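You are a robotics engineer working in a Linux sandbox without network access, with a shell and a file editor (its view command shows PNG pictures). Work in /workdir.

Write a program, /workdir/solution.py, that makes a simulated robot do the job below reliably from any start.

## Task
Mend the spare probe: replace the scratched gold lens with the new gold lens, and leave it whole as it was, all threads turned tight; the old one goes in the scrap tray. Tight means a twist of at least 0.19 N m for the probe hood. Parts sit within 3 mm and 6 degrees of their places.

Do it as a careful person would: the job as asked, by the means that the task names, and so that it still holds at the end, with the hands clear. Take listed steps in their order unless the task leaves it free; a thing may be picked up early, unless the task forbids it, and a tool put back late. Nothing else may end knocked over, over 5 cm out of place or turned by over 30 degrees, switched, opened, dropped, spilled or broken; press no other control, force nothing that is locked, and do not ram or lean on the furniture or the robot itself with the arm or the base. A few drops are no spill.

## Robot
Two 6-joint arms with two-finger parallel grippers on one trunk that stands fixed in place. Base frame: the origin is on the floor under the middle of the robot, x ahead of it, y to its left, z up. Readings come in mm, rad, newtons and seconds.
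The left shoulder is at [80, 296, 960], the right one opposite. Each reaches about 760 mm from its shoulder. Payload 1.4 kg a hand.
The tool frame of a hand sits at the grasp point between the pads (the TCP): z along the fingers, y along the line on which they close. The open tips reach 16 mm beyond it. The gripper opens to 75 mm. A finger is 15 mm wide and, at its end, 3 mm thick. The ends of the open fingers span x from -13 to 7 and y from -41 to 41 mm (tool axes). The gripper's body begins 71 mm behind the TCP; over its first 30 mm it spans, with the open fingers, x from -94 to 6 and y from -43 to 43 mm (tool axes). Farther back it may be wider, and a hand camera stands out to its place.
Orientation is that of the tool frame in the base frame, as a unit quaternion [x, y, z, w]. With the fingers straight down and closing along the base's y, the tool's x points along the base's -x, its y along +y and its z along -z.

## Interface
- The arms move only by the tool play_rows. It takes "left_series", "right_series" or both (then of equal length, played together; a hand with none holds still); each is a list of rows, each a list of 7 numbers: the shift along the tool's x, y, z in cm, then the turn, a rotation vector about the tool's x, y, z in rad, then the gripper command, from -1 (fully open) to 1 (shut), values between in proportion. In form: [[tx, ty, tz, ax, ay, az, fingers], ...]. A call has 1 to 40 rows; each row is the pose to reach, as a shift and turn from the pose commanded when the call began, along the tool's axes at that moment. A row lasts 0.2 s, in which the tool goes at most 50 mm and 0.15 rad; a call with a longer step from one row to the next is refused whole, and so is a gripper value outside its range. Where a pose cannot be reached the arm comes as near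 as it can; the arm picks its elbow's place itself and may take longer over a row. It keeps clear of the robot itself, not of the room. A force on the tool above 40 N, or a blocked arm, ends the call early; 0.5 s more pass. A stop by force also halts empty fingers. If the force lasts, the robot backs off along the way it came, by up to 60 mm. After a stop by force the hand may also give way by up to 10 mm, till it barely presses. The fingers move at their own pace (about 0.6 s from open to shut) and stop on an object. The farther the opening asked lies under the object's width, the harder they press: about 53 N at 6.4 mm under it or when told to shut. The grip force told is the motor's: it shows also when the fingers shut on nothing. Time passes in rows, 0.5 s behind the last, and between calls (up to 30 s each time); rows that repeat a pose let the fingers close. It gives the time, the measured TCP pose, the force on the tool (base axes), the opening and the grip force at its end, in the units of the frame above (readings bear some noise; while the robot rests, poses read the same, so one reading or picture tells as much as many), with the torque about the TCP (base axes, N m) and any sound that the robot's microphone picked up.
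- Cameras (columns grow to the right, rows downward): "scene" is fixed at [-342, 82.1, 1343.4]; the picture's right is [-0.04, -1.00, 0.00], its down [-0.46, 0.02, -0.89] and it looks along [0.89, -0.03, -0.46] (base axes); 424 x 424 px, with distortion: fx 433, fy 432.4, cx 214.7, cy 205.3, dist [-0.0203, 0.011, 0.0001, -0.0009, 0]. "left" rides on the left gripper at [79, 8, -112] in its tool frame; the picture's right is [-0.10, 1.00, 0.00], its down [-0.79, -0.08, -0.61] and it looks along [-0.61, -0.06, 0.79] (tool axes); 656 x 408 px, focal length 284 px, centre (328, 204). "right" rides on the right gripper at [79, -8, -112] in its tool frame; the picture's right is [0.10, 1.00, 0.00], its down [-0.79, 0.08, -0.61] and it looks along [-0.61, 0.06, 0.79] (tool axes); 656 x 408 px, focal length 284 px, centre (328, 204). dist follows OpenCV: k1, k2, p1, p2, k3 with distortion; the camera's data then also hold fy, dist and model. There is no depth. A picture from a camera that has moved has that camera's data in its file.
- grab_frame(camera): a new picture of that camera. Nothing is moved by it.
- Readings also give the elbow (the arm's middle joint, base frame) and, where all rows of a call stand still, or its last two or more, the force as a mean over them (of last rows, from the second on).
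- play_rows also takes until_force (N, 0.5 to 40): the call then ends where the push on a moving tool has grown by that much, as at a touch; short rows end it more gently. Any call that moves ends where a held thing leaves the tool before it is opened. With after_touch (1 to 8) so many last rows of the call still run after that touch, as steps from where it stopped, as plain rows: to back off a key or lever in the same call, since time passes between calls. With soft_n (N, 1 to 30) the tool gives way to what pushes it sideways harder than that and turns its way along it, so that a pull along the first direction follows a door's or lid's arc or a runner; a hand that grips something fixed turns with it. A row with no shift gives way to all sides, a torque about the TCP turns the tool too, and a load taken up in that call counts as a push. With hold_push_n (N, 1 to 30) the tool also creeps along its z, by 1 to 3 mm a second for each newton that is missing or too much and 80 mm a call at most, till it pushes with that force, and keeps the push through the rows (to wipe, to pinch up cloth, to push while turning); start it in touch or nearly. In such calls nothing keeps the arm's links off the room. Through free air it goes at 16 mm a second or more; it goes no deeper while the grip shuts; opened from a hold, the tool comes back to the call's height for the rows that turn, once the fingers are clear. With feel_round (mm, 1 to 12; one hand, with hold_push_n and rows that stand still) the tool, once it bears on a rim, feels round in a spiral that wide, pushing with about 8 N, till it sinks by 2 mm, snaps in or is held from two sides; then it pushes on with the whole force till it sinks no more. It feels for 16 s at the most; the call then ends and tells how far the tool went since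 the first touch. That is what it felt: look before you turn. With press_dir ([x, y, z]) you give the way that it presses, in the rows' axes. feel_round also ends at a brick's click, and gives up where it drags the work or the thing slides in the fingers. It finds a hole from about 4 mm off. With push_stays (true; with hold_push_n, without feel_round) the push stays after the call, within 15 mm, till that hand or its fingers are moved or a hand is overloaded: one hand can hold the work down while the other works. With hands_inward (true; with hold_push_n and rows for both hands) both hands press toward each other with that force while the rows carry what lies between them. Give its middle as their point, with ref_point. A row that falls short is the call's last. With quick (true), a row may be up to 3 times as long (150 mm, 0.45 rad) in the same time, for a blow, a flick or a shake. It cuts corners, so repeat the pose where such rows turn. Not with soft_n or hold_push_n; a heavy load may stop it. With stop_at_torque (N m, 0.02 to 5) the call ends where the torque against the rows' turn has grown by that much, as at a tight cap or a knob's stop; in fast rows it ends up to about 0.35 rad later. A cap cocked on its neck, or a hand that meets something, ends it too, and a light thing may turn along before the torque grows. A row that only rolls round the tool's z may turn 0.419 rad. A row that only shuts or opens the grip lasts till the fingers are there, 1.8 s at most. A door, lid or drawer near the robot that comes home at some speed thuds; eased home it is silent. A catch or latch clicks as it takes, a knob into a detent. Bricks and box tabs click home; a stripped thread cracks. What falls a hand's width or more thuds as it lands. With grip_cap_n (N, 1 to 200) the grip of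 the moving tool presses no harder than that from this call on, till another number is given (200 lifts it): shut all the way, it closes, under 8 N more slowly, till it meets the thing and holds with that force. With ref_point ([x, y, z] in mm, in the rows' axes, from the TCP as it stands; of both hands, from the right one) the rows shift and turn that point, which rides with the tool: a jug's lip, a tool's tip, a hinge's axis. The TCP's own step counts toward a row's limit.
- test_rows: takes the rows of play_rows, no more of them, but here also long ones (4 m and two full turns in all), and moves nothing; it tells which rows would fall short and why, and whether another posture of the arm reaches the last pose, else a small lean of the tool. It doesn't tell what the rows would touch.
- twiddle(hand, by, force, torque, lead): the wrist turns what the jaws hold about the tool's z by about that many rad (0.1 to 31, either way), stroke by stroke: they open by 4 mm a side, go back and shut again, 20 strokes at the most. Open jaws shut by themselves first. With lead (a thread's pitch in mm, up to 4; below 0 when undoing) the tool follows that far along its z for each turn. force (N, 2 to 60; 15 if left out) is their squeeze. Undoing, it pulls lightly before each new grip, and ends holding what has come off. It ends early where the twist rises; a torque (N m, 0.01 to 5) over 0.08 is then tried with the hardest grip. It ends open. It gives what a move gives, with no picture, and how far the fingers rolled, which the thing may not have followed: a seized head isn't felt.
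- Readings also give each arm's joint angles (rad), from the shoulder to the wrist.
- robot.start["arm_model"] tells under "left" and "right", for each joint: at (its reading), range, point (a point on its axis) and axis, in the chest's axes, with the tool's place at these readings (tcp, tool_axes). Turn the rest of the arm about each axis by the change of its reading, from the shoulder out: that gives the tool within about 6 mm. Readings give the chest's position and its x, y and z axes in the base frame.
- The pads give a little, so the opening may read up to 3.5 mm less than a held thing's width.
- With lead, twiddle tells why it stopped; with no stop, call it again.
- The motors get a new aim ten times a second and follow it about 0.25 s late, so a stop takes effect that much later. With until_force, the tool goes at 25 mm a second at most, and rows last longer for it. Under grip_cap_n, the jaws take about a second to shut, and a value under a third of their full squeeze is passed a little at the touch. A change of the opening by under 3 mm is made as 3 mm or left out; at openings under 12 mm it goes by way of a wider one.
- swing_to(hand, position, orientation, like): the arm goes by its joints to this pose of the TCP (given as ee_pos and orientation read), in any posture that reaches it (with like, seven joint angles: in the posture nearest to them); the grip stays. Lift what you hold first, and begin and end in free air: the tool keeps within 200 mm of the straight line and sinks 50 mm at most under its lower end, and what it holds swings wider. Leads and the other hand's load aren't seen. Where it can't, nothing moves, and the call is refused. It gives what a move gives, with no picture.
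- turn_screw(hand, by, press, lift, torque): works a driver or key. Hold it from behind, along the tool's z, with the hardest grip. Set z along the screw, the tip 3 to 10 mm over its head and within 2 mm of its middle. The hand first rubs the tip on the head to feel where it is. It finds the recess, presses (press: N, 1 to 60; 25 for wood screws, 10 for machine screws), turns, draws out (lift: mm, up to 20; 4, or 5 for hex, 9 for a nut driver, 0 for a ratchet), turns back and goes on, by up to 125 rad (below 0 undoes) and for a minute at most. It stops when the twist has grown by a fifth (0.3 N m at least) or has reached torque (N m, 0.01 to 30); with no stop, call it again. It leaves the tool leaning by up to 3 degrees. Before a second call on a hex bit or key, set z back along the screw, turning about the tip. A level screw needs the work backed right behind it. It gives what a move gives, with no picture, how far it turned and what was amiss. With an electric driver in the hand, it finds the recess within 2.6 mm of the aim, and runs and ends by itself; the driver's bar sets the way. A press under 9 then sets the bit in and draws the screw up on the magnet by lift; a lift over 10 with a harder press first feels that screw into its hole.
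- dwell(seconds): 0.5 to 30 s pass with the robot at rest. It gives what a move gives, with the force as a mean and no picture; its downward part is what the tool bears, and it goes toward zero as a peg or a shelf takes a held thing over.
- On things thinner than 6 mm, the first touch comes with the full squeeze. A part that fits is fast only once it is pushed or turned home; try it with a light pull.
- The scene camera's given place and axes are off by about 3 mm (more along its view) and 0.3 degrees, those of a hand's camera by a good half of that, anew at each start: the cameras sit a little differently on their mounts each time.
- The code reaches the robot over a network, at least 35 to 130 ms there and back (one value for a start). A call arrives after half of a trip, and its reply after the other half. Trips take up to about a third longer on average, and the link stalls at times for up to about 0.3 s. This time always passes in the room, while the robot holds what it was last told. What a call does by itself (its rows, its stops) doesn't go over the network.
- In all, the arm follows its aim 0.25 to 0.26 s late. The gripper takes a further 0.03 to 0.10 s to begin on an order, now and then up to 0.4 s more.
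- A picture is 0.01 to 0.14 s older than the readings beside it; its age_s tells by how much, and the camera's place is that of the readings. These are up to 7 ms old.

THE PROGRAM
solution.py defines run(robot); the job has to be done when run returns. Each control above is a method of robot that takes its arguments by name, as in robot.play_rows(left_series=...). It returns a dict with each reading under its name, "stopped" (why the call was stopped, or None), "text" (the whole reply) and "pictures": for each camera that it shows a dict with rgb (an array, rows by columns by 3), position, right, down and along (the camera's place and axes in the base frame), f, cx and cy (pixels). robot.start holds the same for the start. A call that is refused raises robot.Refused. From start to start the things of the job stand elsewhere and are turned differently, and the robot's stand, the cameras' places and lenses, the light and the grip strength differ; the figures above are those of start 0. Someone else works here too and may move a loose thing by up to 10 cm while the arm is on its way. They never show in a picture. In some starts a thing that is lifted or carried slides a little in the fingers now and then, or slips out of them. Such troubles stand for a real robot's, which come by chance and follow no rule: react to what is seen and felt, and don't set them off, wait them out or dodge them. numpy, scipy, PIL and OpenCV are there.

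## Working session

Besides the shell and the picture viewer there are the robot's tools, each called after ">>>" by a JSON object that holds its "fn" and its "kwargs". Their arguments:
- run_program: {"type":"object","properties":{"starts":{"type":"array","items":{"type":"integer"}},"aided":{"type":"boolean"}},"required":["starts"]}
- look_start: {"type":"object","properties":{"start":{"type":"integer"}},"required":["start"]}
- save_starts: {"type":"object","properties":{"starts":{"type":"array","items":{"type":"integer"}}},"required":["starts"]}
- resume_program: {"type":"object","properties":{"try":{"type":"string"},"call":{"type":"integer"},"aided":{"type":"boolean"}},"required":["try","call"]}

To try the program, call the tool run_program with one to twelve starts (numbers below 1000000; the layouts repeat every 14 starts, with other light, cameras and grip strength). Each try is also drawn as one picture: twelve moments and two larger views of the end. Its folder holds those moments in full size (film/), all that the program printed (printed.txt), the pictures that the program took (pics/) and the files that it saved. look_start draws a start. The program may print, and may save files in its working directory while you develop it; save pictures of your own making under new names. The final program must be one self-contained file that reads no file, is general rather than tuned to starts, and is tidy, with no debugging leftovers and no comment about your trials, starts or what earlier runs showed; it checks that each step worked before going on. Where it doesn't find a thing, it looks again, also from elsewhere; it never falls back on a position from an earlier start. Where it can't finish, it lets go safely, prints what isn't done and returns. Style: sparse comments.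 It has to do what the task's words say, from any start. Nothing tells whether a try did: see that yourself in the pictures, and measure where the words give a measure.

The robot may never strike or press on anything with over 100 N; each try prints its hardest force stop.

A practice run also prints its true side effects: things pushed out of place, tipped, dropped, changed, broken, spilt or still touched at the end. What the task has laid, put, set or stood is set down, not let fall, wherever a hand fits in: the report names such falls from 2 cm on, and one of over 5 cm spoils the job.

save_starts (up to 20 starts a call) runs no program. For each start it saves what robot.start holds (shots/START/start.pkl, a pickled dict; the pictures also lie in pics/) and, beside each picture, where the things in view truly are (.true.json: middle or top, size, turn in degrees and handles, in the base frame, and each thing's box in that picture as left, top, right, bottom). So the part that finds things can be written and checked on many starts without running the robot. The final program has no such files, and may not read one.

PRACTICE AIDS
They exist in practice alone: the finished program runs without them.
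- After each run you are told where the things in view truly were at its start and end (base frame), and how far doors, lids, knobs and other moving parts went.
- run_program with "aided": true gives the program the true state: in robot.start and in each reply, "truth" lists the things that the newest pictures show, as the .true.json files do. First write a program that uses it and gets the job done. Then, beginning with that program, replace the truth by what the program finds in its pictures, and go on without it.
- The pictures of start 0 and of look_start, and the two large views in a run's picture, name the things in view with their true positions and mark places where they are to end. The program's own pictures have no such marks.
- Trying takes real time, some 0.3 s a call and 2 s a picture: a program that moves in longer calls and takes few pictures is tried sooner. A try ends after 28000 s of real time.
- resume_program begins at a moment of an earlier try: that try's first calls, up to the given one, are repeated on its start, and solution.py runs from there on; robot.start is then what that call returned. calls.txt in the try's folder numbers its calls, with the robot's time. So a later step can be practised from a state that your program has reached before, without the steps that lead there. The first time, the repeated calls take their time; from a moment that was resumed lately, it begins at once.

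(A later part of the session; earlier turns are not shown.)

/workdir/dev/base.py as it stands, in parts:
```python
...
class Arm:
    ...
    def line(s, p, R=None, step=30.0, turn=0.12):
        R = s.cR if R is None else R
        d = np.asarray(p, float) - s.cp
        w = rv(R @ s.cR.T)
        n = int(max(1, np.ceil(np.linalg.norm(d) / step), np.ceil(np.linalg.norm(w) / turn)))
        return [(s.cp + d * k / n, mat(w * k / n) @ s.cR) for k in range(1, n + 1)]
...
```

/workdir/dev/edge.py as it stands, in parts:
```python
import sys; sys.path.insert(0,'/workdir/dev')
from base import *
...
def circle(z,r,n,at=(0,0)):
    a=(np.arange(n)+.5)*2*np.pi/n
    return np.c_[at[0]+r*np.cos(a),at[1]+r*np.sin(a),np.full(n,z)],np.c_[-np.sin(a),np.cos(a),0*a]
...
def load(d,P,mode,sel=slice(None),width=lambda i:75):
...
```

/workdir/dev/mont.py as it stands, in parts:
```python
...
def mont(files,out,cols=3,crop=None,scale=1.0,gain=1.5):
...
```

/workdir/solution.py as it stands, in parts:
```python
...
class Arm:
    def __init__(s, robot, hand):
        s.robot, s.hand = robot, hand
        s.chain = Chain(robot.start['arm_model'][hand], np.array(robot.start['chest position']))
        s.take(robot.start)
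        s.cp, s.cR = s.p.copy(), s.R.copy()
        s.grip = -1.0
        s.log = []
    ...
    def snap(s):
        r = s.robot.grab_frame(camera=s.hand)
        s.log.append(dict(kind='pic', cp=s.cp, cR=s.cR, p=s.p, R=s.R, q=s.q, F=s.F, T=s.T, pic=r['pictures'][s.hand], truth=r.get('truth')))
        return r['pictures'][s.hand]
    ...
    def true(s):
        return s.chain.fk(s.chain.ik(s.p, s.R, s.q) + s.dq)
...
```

>>> {"fn": "run_program", "kwargs": {"starts": [0,5], "aided": true}}

```text
start 0: the program ran to its end; ended at 395 s after 241 calls; force stops 0; side effects: none; picture: runs/010_start0/film.png
truly, at the start (base frame, mm): gold lens middle [500.0, -53.0, 750.0], turned 78.0 degrees; red stop ring middle [442.0, 159.0, 849.0], turned -45.0 degrees; probe hood middle [442.0, 159.0, 837.0], turned -45.0 degrees; scrap tray top [450.0, 34.0, 743.0], turned -38.0 degrees; leaflet middle [553.0, 325.0, 873.0], turned -47.0 degrees; scrap tray middle [450.0, 34.0, 752.0], turned -38.0 degrees
truly, at the end (base frame, mm): gold lens middle [500.0, -53.0, 750.0], turned 78.0 degrees; red stop ring middle [442.0, 159.0, 849.0], turned -45.0 degrees; probe hood middle [442.0, 159.0, 837.0], turned -45.0 degrees; scrap tray top [450.0, 34.0, 743.0], turned -38.0 degrees; scrap tray middle [450.0, 34.0, 752.0], turned -38.0 degrees; leaflet middle [553.0, 325.0, 873.0], turned -47.0 degrees

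start 5: the program ran to its end; ended at 381 s after 241 calls; force stops 0; side effects: none; picture: runs/010_start5/film.png
truly, at the start (base frame, mm): gold lens middle [413.0, -30.0, 750.0], turned 18.0 degrees; red stop ring middle [477.0, 124.0, 849.0], turned -45.0 degrees; probe hood middle [477.0, 124.0, 837.0], turned -45.0 degrees; scrap tray top [571.0, 61.0, 743.0], turned -84.0 degrees; optical flat case middle [237.0, 350.0, 749.0], turned -47.0 degrees; sphere case middle [166.0, 279.0, 752.0], turned -47.0 degrees; brown mailer right inner wall middle [128.0, 381.0, 741.0], turned to 0.0 degrees (shut 90.0, open 0.0); leaflet middle [671.0, 282.0, 873.0], turned -58.0 degrees; brown mailer right lid wing middle [186.0, 556.0, 741.0], turned to 0.0 degrees (shut 90.0, open 0.0); scrap tray middle [571.0, 61.0, 752.0], turned -84.0 degrees
truly, at the end (base frame, mm): gold lens middle [413.0, -30.0, 750.0], turned 18.0 degrees; red stop ring middle [477.0, 124.0, 849.0], turned -45.0 degrees; probe hood middle [477.0, 124.0, 837.0], turned -45.0 degrees; scrap tray top [571.0, 61.0, 743.0], turned -84.0 degrees; scrap tray middle [571.0, 61.0, 752.0], turned -84.0 degrees; leaflet middle [671.0, 282.0, 873.0], turned -58.0 degrees; optical flat case middle [237.0, 350.0, 749.0], turned -47.0 degrees; sphere case middle [166.0, 279.0, 752.0], turned -47.0 degrees; brown mailer right inner wall middle [128.0, 381.0, 741.0], turned to 0.0 degrees (shut 90.0, open 0.0)
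truly, parts that move: brown mailer right inner wall turns from 90 (shut) to 0 (open) degrees: 0 at the start, 0 to 0 on the way, 0 at the end; brown mailer right lid wing turns from 90 (shut) to 0 (open) degrees: 0 at the start, 0 to 0 on the way, 0 at the end
```

```bash
cd /workdir; cat > dev/an3.py <<'E'
import pickle,sys,numpy as np,cv2
rows=[]
for kind in range(4):
    row=[]
    for j in range(6):
        im=np.full((260,300,3),255,np.uint8)
        for g in range(-60,61,10):
            cv2.line(im,(150+int(g*2.4),0),(150+int(g*2.4),260),(220,220,220) if g else (0,0,0)); cv2.line(im,(0,130-g*4),(300,130-g*4),(220,220,220) if g else (0,0,0))
        for d,col in zip(sys.argv[1:],((255,0,0),(0,0,255))):
            for k,q,A,q1,p in pickle.load(open(d+'/log.pkl','rb')):
                if k==kind: cv2.circle(im,(int(150+A[j]*2400),int(130-(q1-q)[j]*4000)),2,col,-1)
        cv2.putText(im,f'kind{kind} j{j+1}',(3,14),0,.5,(0,0,0)); row.append(im)
    rows.append(np.hstack(row))
cv2.imwrite('view/m.png',np.vstack(rows))
E
python3 dev/an3.py runs/010_start0 runs/010_start5
```

```text
(no output)
```

View /workdir/view/m.png

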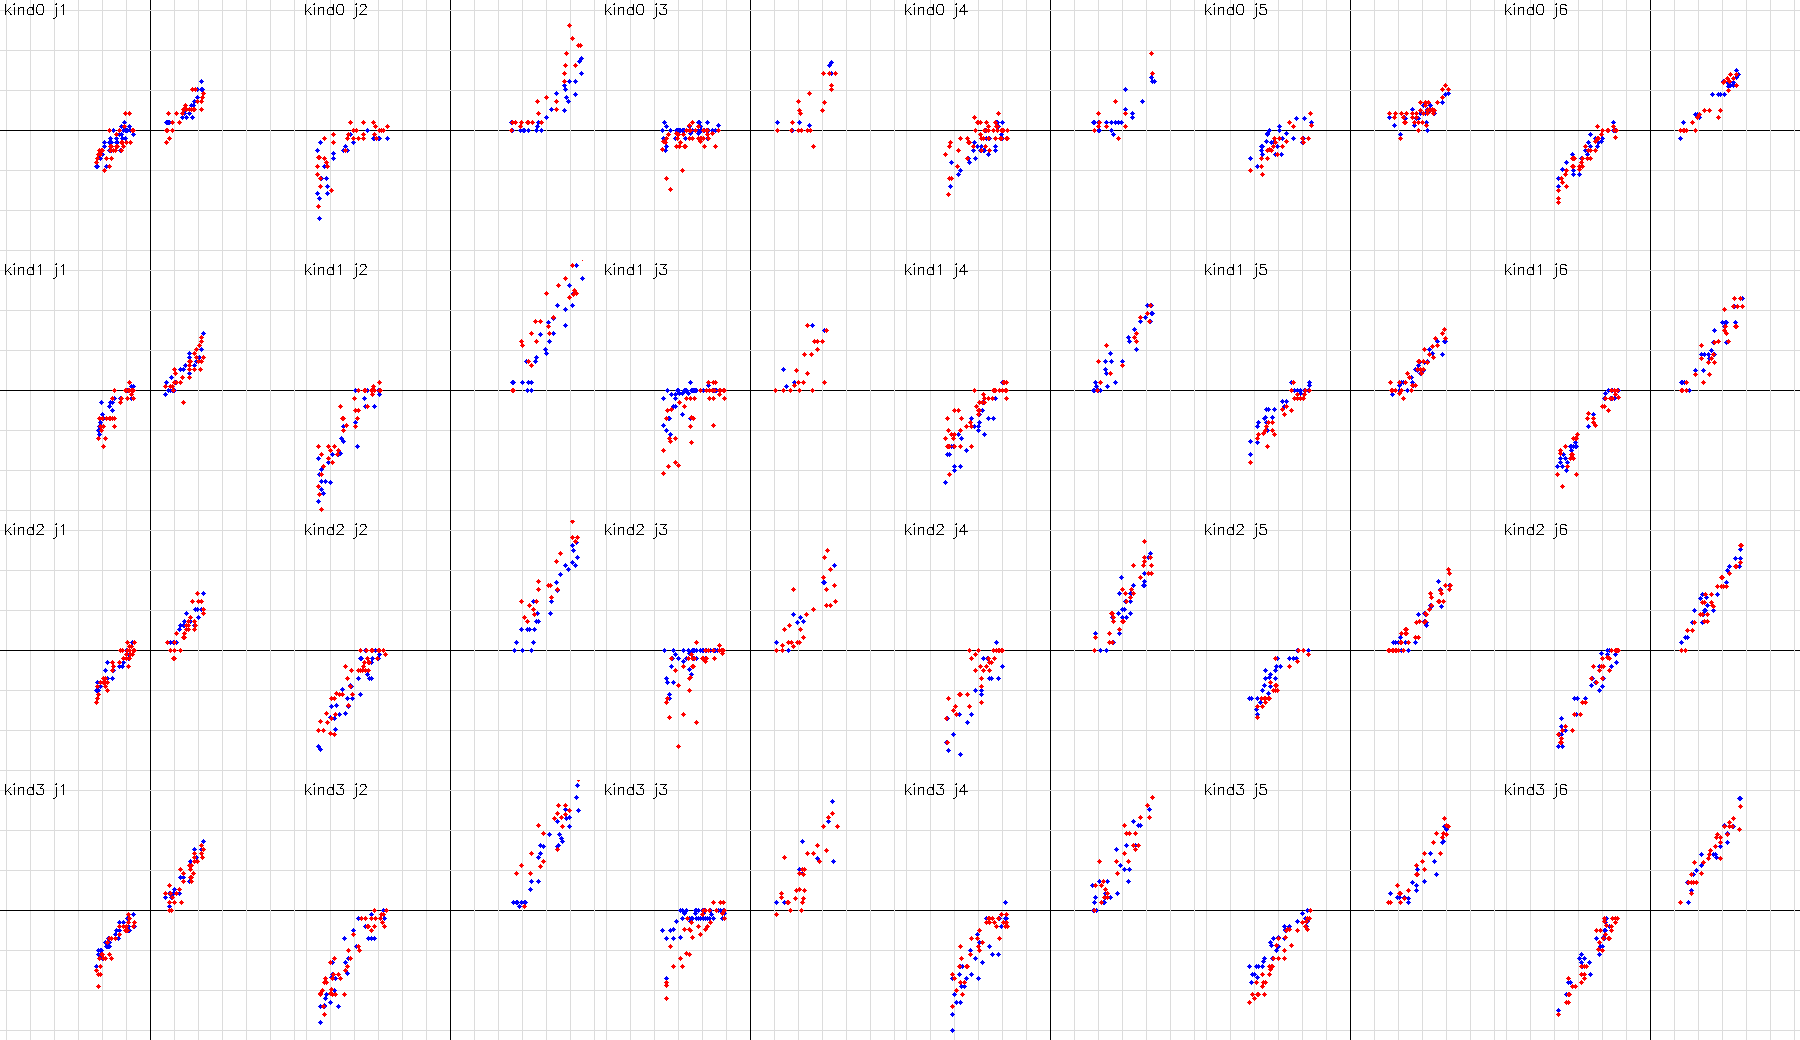

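```bash
mkdir -p /workdir/src; cd /workdir
cat > src/p1_arm.py <<'E'
"""Replaces the scratched gold lens of the spare probe, with the left arm and its hand camera.

Lengths are in mm, poses are 4x4 matrices in the base frame. A part's own frame sits at the
middle of its top, with z along its axis.
"""
import itertools

import cv2
import numpy as np
from numpy.linalg import inv, norm
from scipy.spatial.transform import Rotation

TABLE = 740.0
UP = np.array([0.0, 0.0, 1.0])


class Trouble(Exception):
    """A step did not work."""


def turn(w):
    return cv2.Rodrigues(np.asarray(w, float))[0]


def angle_of(R):
    return Rotation.from_matrix(R).as_rotvec()


def pose(p, R=np.eye(3)):
    T = np.eye(4)
    T[:3, :3], T[:3, 3] = R, p
    return T


def apply(T, X):
    return np.asarray(X, float) @ T[:3, :3].T + T[:3, 3]


def nudged(T, d):
    return pose(T[:3, 3] + d[:3], turn(d[3:]) @ T[:3, :3])


def raised(T, dz):
    return pose(T[:3, 3] + dz * UP, T[:3, :3])


def gap(A, B):
    """The shift and turn that take pose B to pose A."""
    return np.r_[A[:3, 3] - B[:3, 3], angle_of(A[:3, :3] @ B[:3, :3].T)]


def lean(T):
    return np.degrees(np.arccos(np.clip(T[2, 2], -1, 1)))


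def facing(heading, pitch):
    """The tool's axes for level jaws, with the fingers leaning from plumb toward the heading."""
    return turn(UP * heading) @ turn([0, -pitch, 0]) @ np.diag([-1.0, 1.0, -1.0])


def read_pose(reply, hand):
    return pose(reply[hand + "_ee_pos"], Rotation.from_quat(reply[hand + "_orientation"]).as_matrix())


def row(start, goal, grip):
    step = inv(start) @ goal
    return [float(v) for v in (*step[:3, 3] / 10, *angle_of(step[:3, :3]), grip)]


# ---------------------------------------------------------------- the arm

JOINTS = [0, 1, 3, 4, 5, 6]
FRICTION = np.array([8, 30, 18, 21, 19, 15]) / 1000  # how far a joint's aim leads it, rad
LEVER = np.array([480, 450, 400, 240, 170, 40.0])


class Chain:
    def __init__(self, start):
        model, chest = start["arm_model"]["left"], np.array(start["chest position"])
        self.at = np.array(model["at"])[JOINTS]
        self.low, self.high = np.array(model["range"])[JOINTS].T
        self.point = np.array(model["point"])[JOINTS] + chest
        self.axis = np.array(model["axis"])[JOINTS]
        self.axis /= norm(self.axis, axis=1)[:, None]
        self.tool = pose(model["tcp"] + chest, Rotation.from_matrix(np.transpose(model["tool_axes"])).as_matrix())

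    def forward(self, q):
        """The tool's pose and its Jacobian."""
        T, axes, points = np.eye(4), [], []
        for axis, point, angle in zip(self.axis, self.point, q - self.at):
            axes.append(T[:3, :3] @ axis)
            points.append(apply(T, point))
            R = turn(axis * angle)
            T = T @ pose(point - R @ point, R)
        T = T @ self.tool
        return T, np.vstack([np.cross(axes, T[:3, 3] - points).T, np.transpose(axes)])

    def pose(self, q):
        return self.forward(q)[0]

    def solve(self, goal, q):
        """The joint angles for a pose, near q, or None."""
        for _ in range(40):
            T, J = self.forward(q)
            step = np.linalg.lstsq(J, gap(goal, T), rcond=None)[0]
            if np.abs(step).max() < 1e-5:
                return q
            q = q + step * min(1, 0.3 / np.abs(step).max())
            q[2] = max(q[2], 0.3)
        return None

    def bearing(self, p):
        return np.arctan2(p[1] - self.point[0, 1], p[0] - self.point[0, 0])

    def distance(self, p):
        return norm(p[:2] - self.point[0, :2])

    def room(self, q):
        """How far a posture is from the joints' ends and from a straight elbow, rad."""
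        return -1.0 if q is None else min((q - self.low).min(), (self.high - q).min(), (q[2] - 0.5) / 2)


class Arm:
    """Moves the left arm joint by joint, leading each joint by what its friction takes."""

    def __init__(self, robot):
        self.robot = robot
        self.chain = Chain(robot.start)
        self.error = np.zeros(6)
        self.lead = np.array([-FRICTION, FRICTION])
        self.grip = -1.0
        self.take(robot.start)
        self.aim = self.q.copy()

    def take(self, reply):
        self.reading = read_pose(reply, "left")
        self.width = reply["left_gripper_width"]
        self.twist = reply["left_ft_torque"][2]
        q = np.array(reply["left_joint angles"])[JOINTS]
        T, J = self.chain.forward(q)
        self.q = q + J[:3].T @ np.linalg.solve(J[:3] @ J[:3].T + 3e4 * np.eye(3), gap(self.reading, T)[:3])

    @property
    def tool(self):
        return self.chain.pose(self.q + self.error)

    def solve(self, goal, near=None):
        if near is None:
            bearing = self.chain.bearing(goal[:3, 3])
            roll = np.arctan2(goal[1, 1], goal[0, 1]) - np.pi / 2 - bearing
            near = np.array([-bearing, 0.7, 1.3, 0.9, 1.57, (roll + np.pi) % (2 * np.pi) - np.pi])
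        q = self.chain.solve(goal, near + self.error)
        return None if q is None else q - self.error

    def room(self, goal):
        return self.chain.room(self.solve(goal))

    def play(self, aims, **options):
        """Plays joint aims as rows; tells whether they all ran."""
        path = [self.aim]
        for aim in aims:
            aim = np.clip(aim, self.chain.low + 0.01, self.chain.high - 0.01)
            step = gap(self.chain.pose(aim), self.chain.pose(path[-1]))
            n = 1 + int(max(norm(step[:3]) / 42, norm(step[3:]) / 0.135))
            path += list(np.linspace(path[-1], aim, n + 1)[1:])
        for i in range(1, len(path), 40):
            start, part = self.chain.pose(self.aim), path[i:i + 40]
            reply = self.robot.play_rows(left_series=[row(start, self.chain.pose(q), self.grip) for q in part], **options)
            self.take(reply)
            self.aim = part[-1]
            if reply["stopped"] or "out of reach" in reply["text"]:
                self.aim = self.q.copy()
                return False
        return True

    def leads(self, way):
        return self.lead.mean(0) + way * (self.lead[1] - self.lead[0]) / 2

    def follow(self, goals, **options):
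        qs = [self.q]
        for goal in goals:
            qs.append(self.solve(goal, qs[-1]))
            if qs[-1] is None:
                raise Trouble("a place is out of the arm's reach")
        ways = np.clip(np.diff(qs, axis=0) * LEVER * len(goals) / 1.5, -1, 1)
        aims = [self.q + 0.7 * self.leads(ways[0])] + [q + self.leads(way) for q, way in zip(qs[1:], ways)]
        return self.play(aims + aims[-1:], **options)

    def move(self, goal, step=20.0):
        start = self.tool
        d = gap(goal, start)
        n = 2 + int(max(norm(d[:3]) / step, norm(d[3:]) / 0.1))
        return self.follow([nudged(start, d * k / n) for k in range(1, n + 1)])

    def settle(self, goal, within=0.7, tries=8):
        """Creeps up on a pose in free air, sparing the joints that need not move."""
        weight = np.array([1, 1, 0.5, 45, 45, 25])
        effort = np.array([110, 70, 110, 25, 25, 5.0])
        for _ in range(tries):
            T, J = self.chain.forward(self.q + self.error)
            miss, J = gap(goal, T) * weight, J * weight[:, None]
            if norm(miss[:3]) < within and norm(miss[3:]) < 0.6 + within / 3:
                break
            best = None
            for moving in itertools.product((0, 1), repeat=6):
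                A = J * moving
                d = np.linalg.solve(A.T @ A + np.diag(effort * 0.05) ** 2, A.T @ miss)
                cost = norm(miss - A @ d) ** 2 + np.dot(moving, (effort * 0.005) ** 2)
                if best is None or cost < best[0]:
                    best = cost, d
            d, start, before = best[1], self.aim, self.q
            way = np.sign(d)
            aim = self.q + self.leads(way) + 0.8 * d
            self.play([start + (aim - start) * k for k in (0.5, 0.8, 1, 1)])
            for j in np.flatnonzero(way):
                side = int(way[j] > 0)
                seen = way[j] * (self.aim - self.q)[j]
                if way[j] * (self.q - before)[j] < 0.001:
                    seen += 0.001
                self.lead[side, j] = way[j] * np.clip(seen, 0.3 * FRICTION[j] - 0.004, 1.5 * FRICTION[j] + 0.012)

    def relax(self):
        self.play([self.q + self.leads(0)] * 2)

    def jaws(self, width, force=200):
        self.grip = 1 - width / 37.5
        self.play([self.aim], grip_cap_n=force)


E
cat > src/p2_eye.py <<'E'
# ---------------------------------------------------------------- shapes

def circle(z, r, n, at=(0, 0)):
    a = (np.arange(n) + 0.5) * 2 * np.pi / n
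    return np.c_[at[0] + r * np.cos(a), at[1] + r * np.sin(a), np.full(n, z)], np.c_[-np.sin(a), np.cos(a), 0 * a]


def line(p, q, n):
    p, q = np.array(p, float), np.array(q, float)
    return np.linspace(p, q, n + 2)[1:-1], np.tile((q - p) / norm(q - p), (n, 1))


class Shape:
    """A turned part: solids (z0, z1, r0, r1), rims (z, r) and straight flanks (z0, z1, r)."""

    def __init__(self, solids, rims=(), flanks=()):
        self.solids, self.rims, self.flanks = list(solids), list(rims), list(flanks)

    def put(self, other, z, seen=True):
        self.solids += [(a + z, b + z, r, s) for a, b, r, s in other.solids]
        if seen:
            self.rims += [(a + z, r) for a, r in other.rims]
            self.flanks += [(a + z, b + z, r) for a, b, r in other.flanks]
        return self

    def curves(self, eye):
        found = [circle(z, r, 48) for z, r in self.rims]
        for z0, z1, r in self.flanks:
            for side in (-1, 1):
                a = np.arctan2(eye[1], eye[0]) + side * np.arccos(min(0.99, r / norm(eye[:2])))
                x, y = r * np.cos(a), r * np.sin(a)
                found.append(line([x, y, z0], [x, y, z1], int((z1 - z0) / 3)))
        return found

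    def edges(self, eye):
        """Points on the edges that are seen from the eye, and the edges' directions."""
        X, D = (np.vstack(part) for part in zip(*self.curves(eye)))
        z, r = np.hstack([np.linspace([z0, r0], [z1, r1], 2 + int((z1 - z0) / 1.5)).T for z0, z1, r0, r1 in self.solids])
        rise = z - X[:, 2:]
        ray = X[:, None, :2] + (rise / (eye[2] - X[:, 2:]))[..., None] * (eye[:2] - X[:, None, :2])
        margin = np.where(norm(X[:, :2], axis=1, keepdims=True) > 28, 1.2, -0.15)
        seen = ~((rise > 0.3) & (norm(ray, axis=2) < r + margin)).any(1)
        return X[seen], D[seen]

    def hull(self):
        return np.vstack([circle(z, r, 24)[0] for z0, z1, r0, r1 in self.solids for z, r in ((z0, r0), (z1, r1))])


PLATE, PLATE_TOP = np.array([44.3, 34.4]), 6.7
SCREWS = np.array([[1, 1], [-1, 1], [-1, -1], [1, -1]]) * [36.15, 26.1]
SEAT, RING_STEP, SPIGOT = 74.7, 15.0, 6.0
HOOD_TOP, HOOD_HEIGHT, THREAD = 129.4, 64.8, 4.0

RING = Shape([(-15, 0, 15, 15), (-21, -15, 11, 11)], [(-0.2, 15), (-0.2, 11.3), (-15, 15)], [(-15, 0, 15)])
PAIR = Shape([(-30, 0, 15, 15), (-36, -30, 11, 11)], RING.rims + [(-30, 15)], [(-30, 0, 15)])
HOOD = Shape([(-64.8, -7.15, 22.2, 22.2), (-7.15, 0, 22.2, 14.1)],
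             [(0, 8.68), (0, 14.1), (-7.15, 22.2), (-64.8, 22.2)], [(-64.8, -48, 22.2)])


class Probe(Shape):
    """The probe's fixed body, in a frame on the table under its axis."""

    def __init__(self, rings=0):
        super().__init__([(PLATE_TOP, 21.15, 26.85, 26.85), (21.15, 67, 20.75, 20.75), (67, SEAT, 20.75, 16.5)],
                         [(21.15, 26.85), (21.15, 20.75)], [(21.15, 64, 20.75)])
        if rings:
            top = SEAT + rings * RING_STEP
            self.solids += [(SEAT, top, 15, 15)]
            self.rims += [(SEAT + k * RING_STEP, 15) for k in range(rings)] + [(top - 0.2, 15), (top - 0.2, 11.3)]
            self.flanks += [(SEAT, top, 15)]

    def curves(self, eye):
        found = super().curves(eye)
        corners = np.c_[np.sign(SCREWS) * PLATE, np.full(4, PLATE_TOP)]
        for k, screw in enumerate(SCREWS):
            found.append(line(corners[k], corners[k - 1], 12))
            X, D = circle(PLATE_TOP, 3.3, 20, screw)
            X[(X[:, :2] - screw) @ (eye[:2] - screw) < 0, 2] += 4.6
            found.append((X, D))
        return found


# ---------------------------------------------------------------- pictures

FINGER = [(5, -1, 17), (-11, -1, 17), (5, 4.5, 17), (-11, 4.5, 17), (7, -1, -71), (-70, -1, -71),
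          (7, 24, -71), (-70, 24, -71), (7, 14, -30)]
HAND = [(x, y, z) for x in (7, -94) for y in (-62, 62) for z in (-66, -90)]


class View:
    """A picture of the hand camera, and where that camera was."""

    def __init__(self, picture, arm):
        self.rgb = cv2.GaussianBlur(picture["rgb"].astype(np.float32), (0, 0), 0.6)
        self.f, self.centre = picture["f"], np.array([picture["cx"], picture["cy"]])
        axes = Rotation.from_matrix(np.c_[picture["right"], picture["down"], picture["along"]]).as_matrix()
        self.camera = pose(picture["position"], axes)
        self.mount = inv(arm.reading) @ self.camera
        self.open = cv2.erode(np.ones(self.rgb.shape[:2], np.uint8), np.ones((7, 7)), borderValue=0)
        for side in (-1, 1):
            self.cover(apply(arm.reading, np.add(FINGER, [0, arm.width / 2, 0]) * [1, side, 1]))
        self.cover(apply(arm.reading, HAND))

    def project(self, X):
        Y = apply(inv(self.camera), X)
        return self.centre + self.f * Y[..., :2] / np.maximum(Y[..., 2:], 5)

    def on_level(self, u, z):
        ray = np.c_[(np.reshape(u, (-1, 2)) - self.centre) / self.f, np.ones(np.size(u) // 2)] @ self.camera[:3, :3].T
        return self.camera[:3, 3] + ray * (z - self.camera[2, 3]) / np.minimum(ray[:, 2:], -0.02)

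    def cover(self, X):
        hull = cv2.convexHull(np.round(self.project(X)).astype(np.int32))
        cv2.fillConvexPoly(self.open, hull, 0)
        cv2.polylines(self.open, [hull], True, 0, 5)

    def pick(self, image, u):
        """An image's values at some points; 0 outside it."""
        x, y = np.moveaxis(np.round(u).astype(int), -1, 0)
        inside = (x >= 0) & (x < image.shape[1]) & (y >= 0) & (y < image.shape[0])
        return image[y * inside, x * inside] * inside

    def outline(self, shape, T):
        X, D = shape.edges(apply(inv(T), self.camera[:3, 3]))
        u = self.project(apply(T, X))
        along = self.project(apply(T, X + 0.1 * D)) - u
        along /= norm(along, axis=1)[:, None] + 1e-9
        seen = self.pick(self.open, u) > 0
        return X[seen], u[seen], along[seen] @ [[0, 1], [-1, 0]]

    def nearest_edges(self, u, normal, reach):
        d = np.arange(-reach - 1, reach + 1.01, 0.5)
        profile = 0
        for k in (-1, 0, 1):
            m = (u[:, None] + d[:, None] * normal[:, None] + k * normal[:, None, ::-1] * [1, -1]).astype(np.float32)
            profile = profile + cv2.remap(self.rgb, m[..., 0], m[..., 1], cv2.INTER_CUBIC) / 3
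        slope = norm(profile[:, 2:] - profile[:, :-2], axis=2)
        left, middle, right = slope[:, :-2], slope[:, 1:-1], slope[:, 2:]
        merit = ((middle >= right) & (middle > left)) * np.minimum(middle, 30) * np.exp(-1.4 * (d[2:-2] / reach) ** 2)
        best = np.arange(len(u)), merit.argmax(1)
        a, b, c = left[best], middle[best], right[best]
        offset = d[2:-2][best[1]] + 0.25 * np.clip((a - c) / np.minimum(a - 2 * b + c, -1e-6), -1, 1)
        return u + offset[:, None] * normal, np.clip((b - 2.5) / 8, 0, 1) * (merit[best] > 0)

    def best_shift(self, shape, T, reach):
        """The sideways shift of a shape, within so many pixels, at which its edges match best."""
        _, u, normal = self.outline(shape, T)
        pad = ((reach, reach), (reach, reach), (0, 0))
        smooth = cv2.GaussianBlur(self.rgb, (0, 0), 0.8)
        gx, gy = (np.pad(cv2.Sobel(smooth, -1, *d) / 8 * self.open[..., None], pad) for d in ((1, 0), (0, 1)))
        match = np.zeros((2 * reach + 1, 2 * reach + 1))
        for (x, y), (nx, ny) in zip(np.round(u).astype(int), normal):
            box = np.s_[y:y + 2 * reach + 1, x:x + 2 * reach + 1]
            across, along = norm(gx[box] * nx + gy[box] * ny, axis=2), norm(gx[box] * ny - gy[box] * nx, axis=2)
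            match += (across - along) / (across + along + 4)
        y, x = np.unravel_index(match.argmax(), match.shape)
        depth = apply(inv(self.camera), apply(T, shape.hull().mean(0)))[2]
        return self.camera[:3, :2] @ [x - reach, y - reach] * depth / self.f

    def refine(self, shape, T, spread, d):
        prior, score = inv(spread), 0.0
        information = prior
        for reach in (6, 4, 3, 2, 2):
            X, u, normal = self.outline(shape, nudged(T, d))
            if len(X) < 30:
                return 0.0, d, spread
            edge, strength = self.nearest_edges(u, normal, reach)

            def misses(d):
                return ((self.project(apply(nudged(T, d), X)) - edge) * normal).sum(1)

            r = misses(d)
            J = np.transpose([(misses(d + e) - r) / e.sum() for e in np.diag([1e-2] * 3 + [1e-4] * 3)])
            for k in range(5):
                weight = strength / (1 + (r / (reach / 5 * (1 + 2 * (k == 0)))) ** 2) / 0.7 ** 2
                information = prior + J.T * weight @ J
                d = d - np.linalg.solve(information, prior @ d + J.T @ (weight * r))
                r = misses(d)
            score = np.mean((np.abs(r) < 0.7) & (strength > 0.1))
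        return score, d, inv(information)

    def fit(self, shape, T, spread, reach=12):
        """Fits a shape's edges near pose T. Gives the share that match, the correction and its spread."""
        best = self.refine(shape, T, spread, np.zeros(6))
        if best[0] < 0.75:
            shift = self.best_shift(shape, T, reach)
            for depth in (0, -4, 4):
                start = np.r_[shift + depth * (T[:3, 3] - self.camera[:3, 3]) / norm(T[:3, 3] - self.camera[:3, 3]), 0, 0, 0]
                best = max(best, self.refine(shape, T, spread, start), key=lambda fit: fit[0])
        return best

    def dark_spots(self):
        """The middles of round dark spots, and their radii in pixels."""
        grey = self.rgb[..., 1]
        around = cv2.morphologyEx(grey, cv2.MORPH_CLOSE, np.ones((45, 45)))
        dark = ((grey < 0.5 * around) & (self.open > 0)).astype(np.uint8)
        spots = []
        for contour in cv2.findContours(dark, cv2.RETR_LIST, cv2.CHAIN_APPROX_NONE)[0]:
            if len(contour) >= 6:
                (x, y), (a, b), _ = cv2.fitEllipse(contour)
                if 2 < max(a, b) < 70 and min(a, b) > 0.35 * max(a, b) and cv2.contourArea(contour) > 0.6 * a * b:
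                    spots.append((x, y, (max(a, b) + 1) / 2))
        return np.reshape(spots, (-1, 3))

    def spots_of(self, spots, z, radius):
        """Where the dark spots of about that radius lie on a level."""
        X = self.on_level(spots[:, :2], z)
        size = spots[:, 2] * apply(inv(self.camera), X)[:, 2] / self.f / radius
        return X[(size > 0.7) & (size < 1.45)]

    def colour(self, name):
        hue, saturation, value = cv2.split(cv2.cvtColor(cv2.GaussianBlur(self.rgb, (0, 0), 0.8) / 255, cv2.COLOR_RGB2HSV))
        low, high, least = {"gold": (34, 72, 0.4), "orange": (8, 32, 0.5), "red": (335, 368, 0.4),
                            "blue": (208, 240, 0.6), "table": (180, 230, 0.12)}[name]
        match = ((hue - low) % 360 < high - low) & (saturation > least) & (value > 0.08)
        if name == "table":
            match &= (saturation < 0.55) & (value > 0.2)
        return (match & (self.open > 0)).astype(np.uint8)

    def patches(self, name, least):
        """The outlines of a colour's patches, largest first."""
        mask = cv2.morphologyEx(self.colour(name), cv2.MORPH_CLOSE, np.ones((3, 3)))
        hulls = [cv2.convexHull(c) for c in cv2.findContours(mask, cv2.RETR_EXTERNAL, cv2.CHAIN_APPROX_SIMPLE)[0]]
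        return sorted((h[:, 0] for h in hulls if cv2.contourArea(h) > least), key=cv2.contourArea, reverse=True)

    def footprint(self, patch, z0, z1):
        """The middle, sides and heading of the upright thing that shows as this patch."""
        low, high = (cv2.convexHull(self.on_level(patch, z)[:, :2].astype(np.float32)) for z in (z0, z1))
        area, both = cv2.intersectConvexConvex(low, high)
        if area <= 0:
            return np.zeros(2), np.zeros(2), 0.0
        middle, sides, heading = cv2.minAreaRect(both)
        return np.array(middle), np.array(sides), np.radians(heading)


def spread_of(shift, degrees, axes=np.eye(3)):
    A = np.kron(np.eye(2), axes)
    return A @ np.diag(np.r_[shift, np.radians(degrees)] ** 2) @ A.T


class Tracker:
    """A Kalman filter for the probe's place, the joints' offsets and play, and the camera's seat."""

    PLACE, OFFSET, PLAY, SEATING = np.s_[:3], np.s_[3:9], np.s_[9:15], np.s_[15:]
    SAG = np.array([0, -40, 50, -45, 0, 0]) / 1000
    SLACK = np.array([3, 1, 1.5, 2, 3, 3]) / 1000

    def __init__(self, arm):
        self.arm, self.q = arm, arm.q
        self.x = np.r_[0, 0, 0, self.SAG, np.zeros(12)]
        self.spread = np.diag(np.r_[40, 40, 0.2, np.array([20, 20, 25, 25, 35, 35]) / 1000, self.SLACK, 2, 2, 2.5, [0.004] * 3] ** 2)
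        arm.error = self.SAG.copy()

    def probe(self, x=None):
        x = self.x if x is None else x
        return pose([x[0], x[1], TABLE], turn(UP * x[2]))

    def camera(self, x=None):
        x = self.x if x is None else x
        return self.arm.chain.pose(self.arm.q + x[self.OFFSET] + x[self.PLAY]) @ self.seat(x)

    def seat(self, x=None):
        return nudged(self.mount, (self.x if x is None else x)[self.SEATING])

    def look(self):
        view = View(self.arm.robot.grab_frame(camera="left")["pictures"]["left"], self.arm)
        self.mount = getattr(self, "mount", view.mount)
        moved, self.q = np.abs(self.arm.q - self.q), self.arm.q
        keep, noise = np.ones(21), np.zeros(21)
        keep[self.PLAY] = np.exp(-moved / 0.008)
        noise[self.PLAY] = self.SLACK ** 2 * (1.05 - keep[self.PLAY] ** 2)
        noise[self.OFFSET] = (np.array([1, 8, 8, 10, 2, 1]) / 1000 * moved[:4].max()) ** 2
        self.x, self.spread = self.x * keep, self.spread * np.outer(keep, keep) + np.diag(noise)
        self.arm.error = self.x[self.OFFSET] + self.x[self.PLAY]
        view.camera = self.camera()
        return view

    def measure(self, view, shape, place=None, reach=12):
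        """Fits the probe in a view; gives the share of edges that match, and the filter's new state."""
        x = self.x.copy()
        if place is not None:
            x[self.PLACE] = place
        T = self.probe(x)
        J = np.transpose([gap(view.camera @ inv(self.camera(x + e)) @ self.probe(x + e), T) / 1e-5 for e in np.eye(21) * 1e-5])
        before = J @ self.spread @ J.T
        score, d, after = view.fit(shape, T, before, reach)
        gain = self.spread @ J.T @ inv(before)
        seen = inv(view.camera) @ nudged(T, d)
        for _ in range(3):
            x += gain @ gap(view.camera @ seen, view.camera @ inv(self.camera(x)) @ self.probe(x))
        return score, x, self.spread - gain @ (before - after) @ gain.T

    def accept(self, view, x, spread):
        self.x, self.spread = x, (spread + spread.T) / 2
        self.arm.error = x[self.OFFSET] + x[self.PLAY]
        view.camera = self.camera()

    def find_probe(self, view):
        """Looks for the hood's hole above two of the plate's screws."""
        spots, tried, best = view.dark_spots(), [], (0.55,)
        screws = view.spots_of(spots, TABLE + 9, 3.7)[:, :2]
        for hole in view.spots_of(spots, TABLE + HOOD_TOP, 8.7)[:, :2]:
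            near = screws[norm(screws - hole, axis=1) < 75]
            for (a, b), (m, n) in itertools.product(itertools.combinations(near, 2), itertools.permutations(SCREWS, 2)):
                yaw = np.arctan2(*(b - a)[::-1]) - np.arctan2(*(n - m)[::-1])
                middle = (a + b) / 2 - turn(UP * yaw)[:2, :2] @ (m + n) / 2
                place = np.r_[middle, (yaw + np.pi / 2) % np.pi - np.pi / 2]
                if abs(norm(b - a) / norm(n - m) - 1) > 0.12 or norm(middle - hole) > 22:
                    continue
                if any(norm((place - old) * [1, 1, 50]) < 8 for old in tried):
                    continue
                tried.append(place)
                tilt = np.r_[(hole - middle) / HOOD_TOP @ [[0, 1], [-1, 0]], 0]
                shape = Probe().put(HOOD, HOOD_TOP)
                score, d, _ = view.refine(shape, self.probe(place), spread_of([20] * 3, [5] * 3), np.r_[0, 0, 0, tilt])
                best = max(best, (score, place, inv(view.camera) @ nudged(self.probe(place), d)), key=lambda fit: fit[0])
        if len(best) == 1:
            return False
        x = np.r_[best[1], self.x[3:]]
        for _ in range(4):
            T = inv(self.camera(x)) @ self.probe(x)
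            J = np.transpose([gap(inv(self.camera(x + e)) @ self.probe(x + e), T) / 1e-5 for e in np.eye(21) * 1e-5])
            x += self.spread @ J.T @ np.linalg.solve(J @ self.spread @ J.T, gap(best[2], T))
        self.accept(view, x, self.spread)
        self.accept(view, *self.measure(view, Probe().put(HOOD, HOOD_TOP))[1:])
        return True


E
cat > dev/t_find.py <<'E'
import pickle,json,time,sys
exec(open('/workdir/src/p1_arm.py').read()+open('/workdir/src/p2_eye.py').read())
np.set_printoptions(precision=1,suppress=True,linewidth=160)
sys.path.insert(0,'/workdir/dev'); from mont import mont
class Fake:
    def __init__(s,st): s.start=st
    def grab_frame(s,camera): return s.start
ims=[]
for i in range(20):
    st=pickle.load(open(f'/workdir/shots/{i}/start.pkl','rb')); arm=Arm(Fake(st)); tr=Tracker(arm); v=tr.look()
    T={t['name']:t['centre'] for t in json.load(open(f'/workdir/shots/{i}/pics/000_left.true.json'))['things'] if 'centre' in t}
    t=time.time(); ok=tr.find_probe(v)
    print(i,ok,tr.x[:2]-T['probe hood'][:2],np.degrees(tr.x[2]).round(1),1000*tr.x[3:9],round(time.time()-t,1), tr.measure(v,Probe().put(HOOD,HOOD_TOP))[0].round(2) if ok else '')
    im=st['pictures']['left']['rgb'][...,::-1].copy()
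    for n,c in (('table',(255,128,0)),('gold',(0,255,255)),('orange',(0,128,255)),('red',(0,0,255)),('blue',(255,0,0))):
        m=v.colour(n)>0; im[m]=im[m]*.6+np.array(c)*.4
    cv2.drawContours(im,cv2.findContours(v.open,cv2.RETR_LIST,cv2.CHAIN_APPROX_NONE)[0],-1,(0,255,0),1); ims.append(im)
mont([ims[i] for i in (0,1,3,10,13,17)],'/workdir/view/m.png',3,gain=1.2,scale=.9)
E
python3 dev/t_find.py
```

```text
0 True [4.3 4.9] -43.3 [  0.  -47.7  40.1 -34.    0.8   0.4] 0.1 0.89
1 False [-513. -159.] 0.0 [  0. -40.  50. -45.   0.   0.] 0.0 
2 True [-19.    0.4] -44.8 [ -0.3 -29.9  57.5  42.2   1.6  -1.8] 0.1 0.88
3 True [15.2 -0.5] -42.2 [ -0.5 -48.6  37.7 -22.   -1.8   0. ] 0.1 0.91
4 True [-6.5 -8.7] -46.3 [ -1.2 -44.1  42.6 -32.4 -31.5   2.6] 0.1 0.86
5 True [ 2.3 -9.2] -47.4 [  0.3 -44.5  42.2 -76.7  -7.7  -0.8] 0.1 0.9
6 True [ 1.6 38.9] -38.5 [  2.8 -42.9  44.3 -17.2  57.4  -4.7] 0.1 0.87
7 False [-442. -159.] 0.0 [  0. -40.  50. -45.   0.   0.] 0.0 
8 True [-5.1  1.7] -46.2 [  0.7 -42.5  46.9 -24.4  19.5  -2. ] 0.1 0.92
9 True [-0.4  6.3] -43.8 [ -0.1 -45.5  42.4 -48.7  -4.5   0.5] 0.1 0.9
10 False [-477. -124.] 0.0 [  0. -40.  50. -45.   0.   0.] 0.0 
11 False [-407. -124.] 0.0 [  0. -40.  50. -45.   0.   0.] 0.0 
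12 False [-407. -124.] 0.0 [  0. -40.  50. -45.   0.   0.] 0.0 
13 True [ -6.8 -10.2] -47.2 [ -0.3 -41.9  49.2 -12.6  -6.8   1.2] 0.2 0.75
14 True [7. 4.] -43.3 [  0.  -47.5  40.7 -39.5  -0.3  -0.4] 0.1 0.91
15 True [-6.8 -2.8] -47.9 [  1.5 -41.9  47.3 -48.   36.   -3.1] 0.1 0.77
16 True [-19.2   3. ] -44.9 [ -0.2 -35.9  52.7  50.1   4.5  -2.6] 0.1 0.91
17 True [15.2  0.2] -42.3 [  0.  -39.   51.4 -42.1   0.2   0.1] 0.1 0.92
18 True [ -4.2 -10.3] -46.1 [ -1.5 -45.3  44.3 -32.  -34.2   2.2] 0.1 0.93
19 False [-477. -124.] 0.0 [  0. -40.  50. -45.   0.   0.] 0.0 
```

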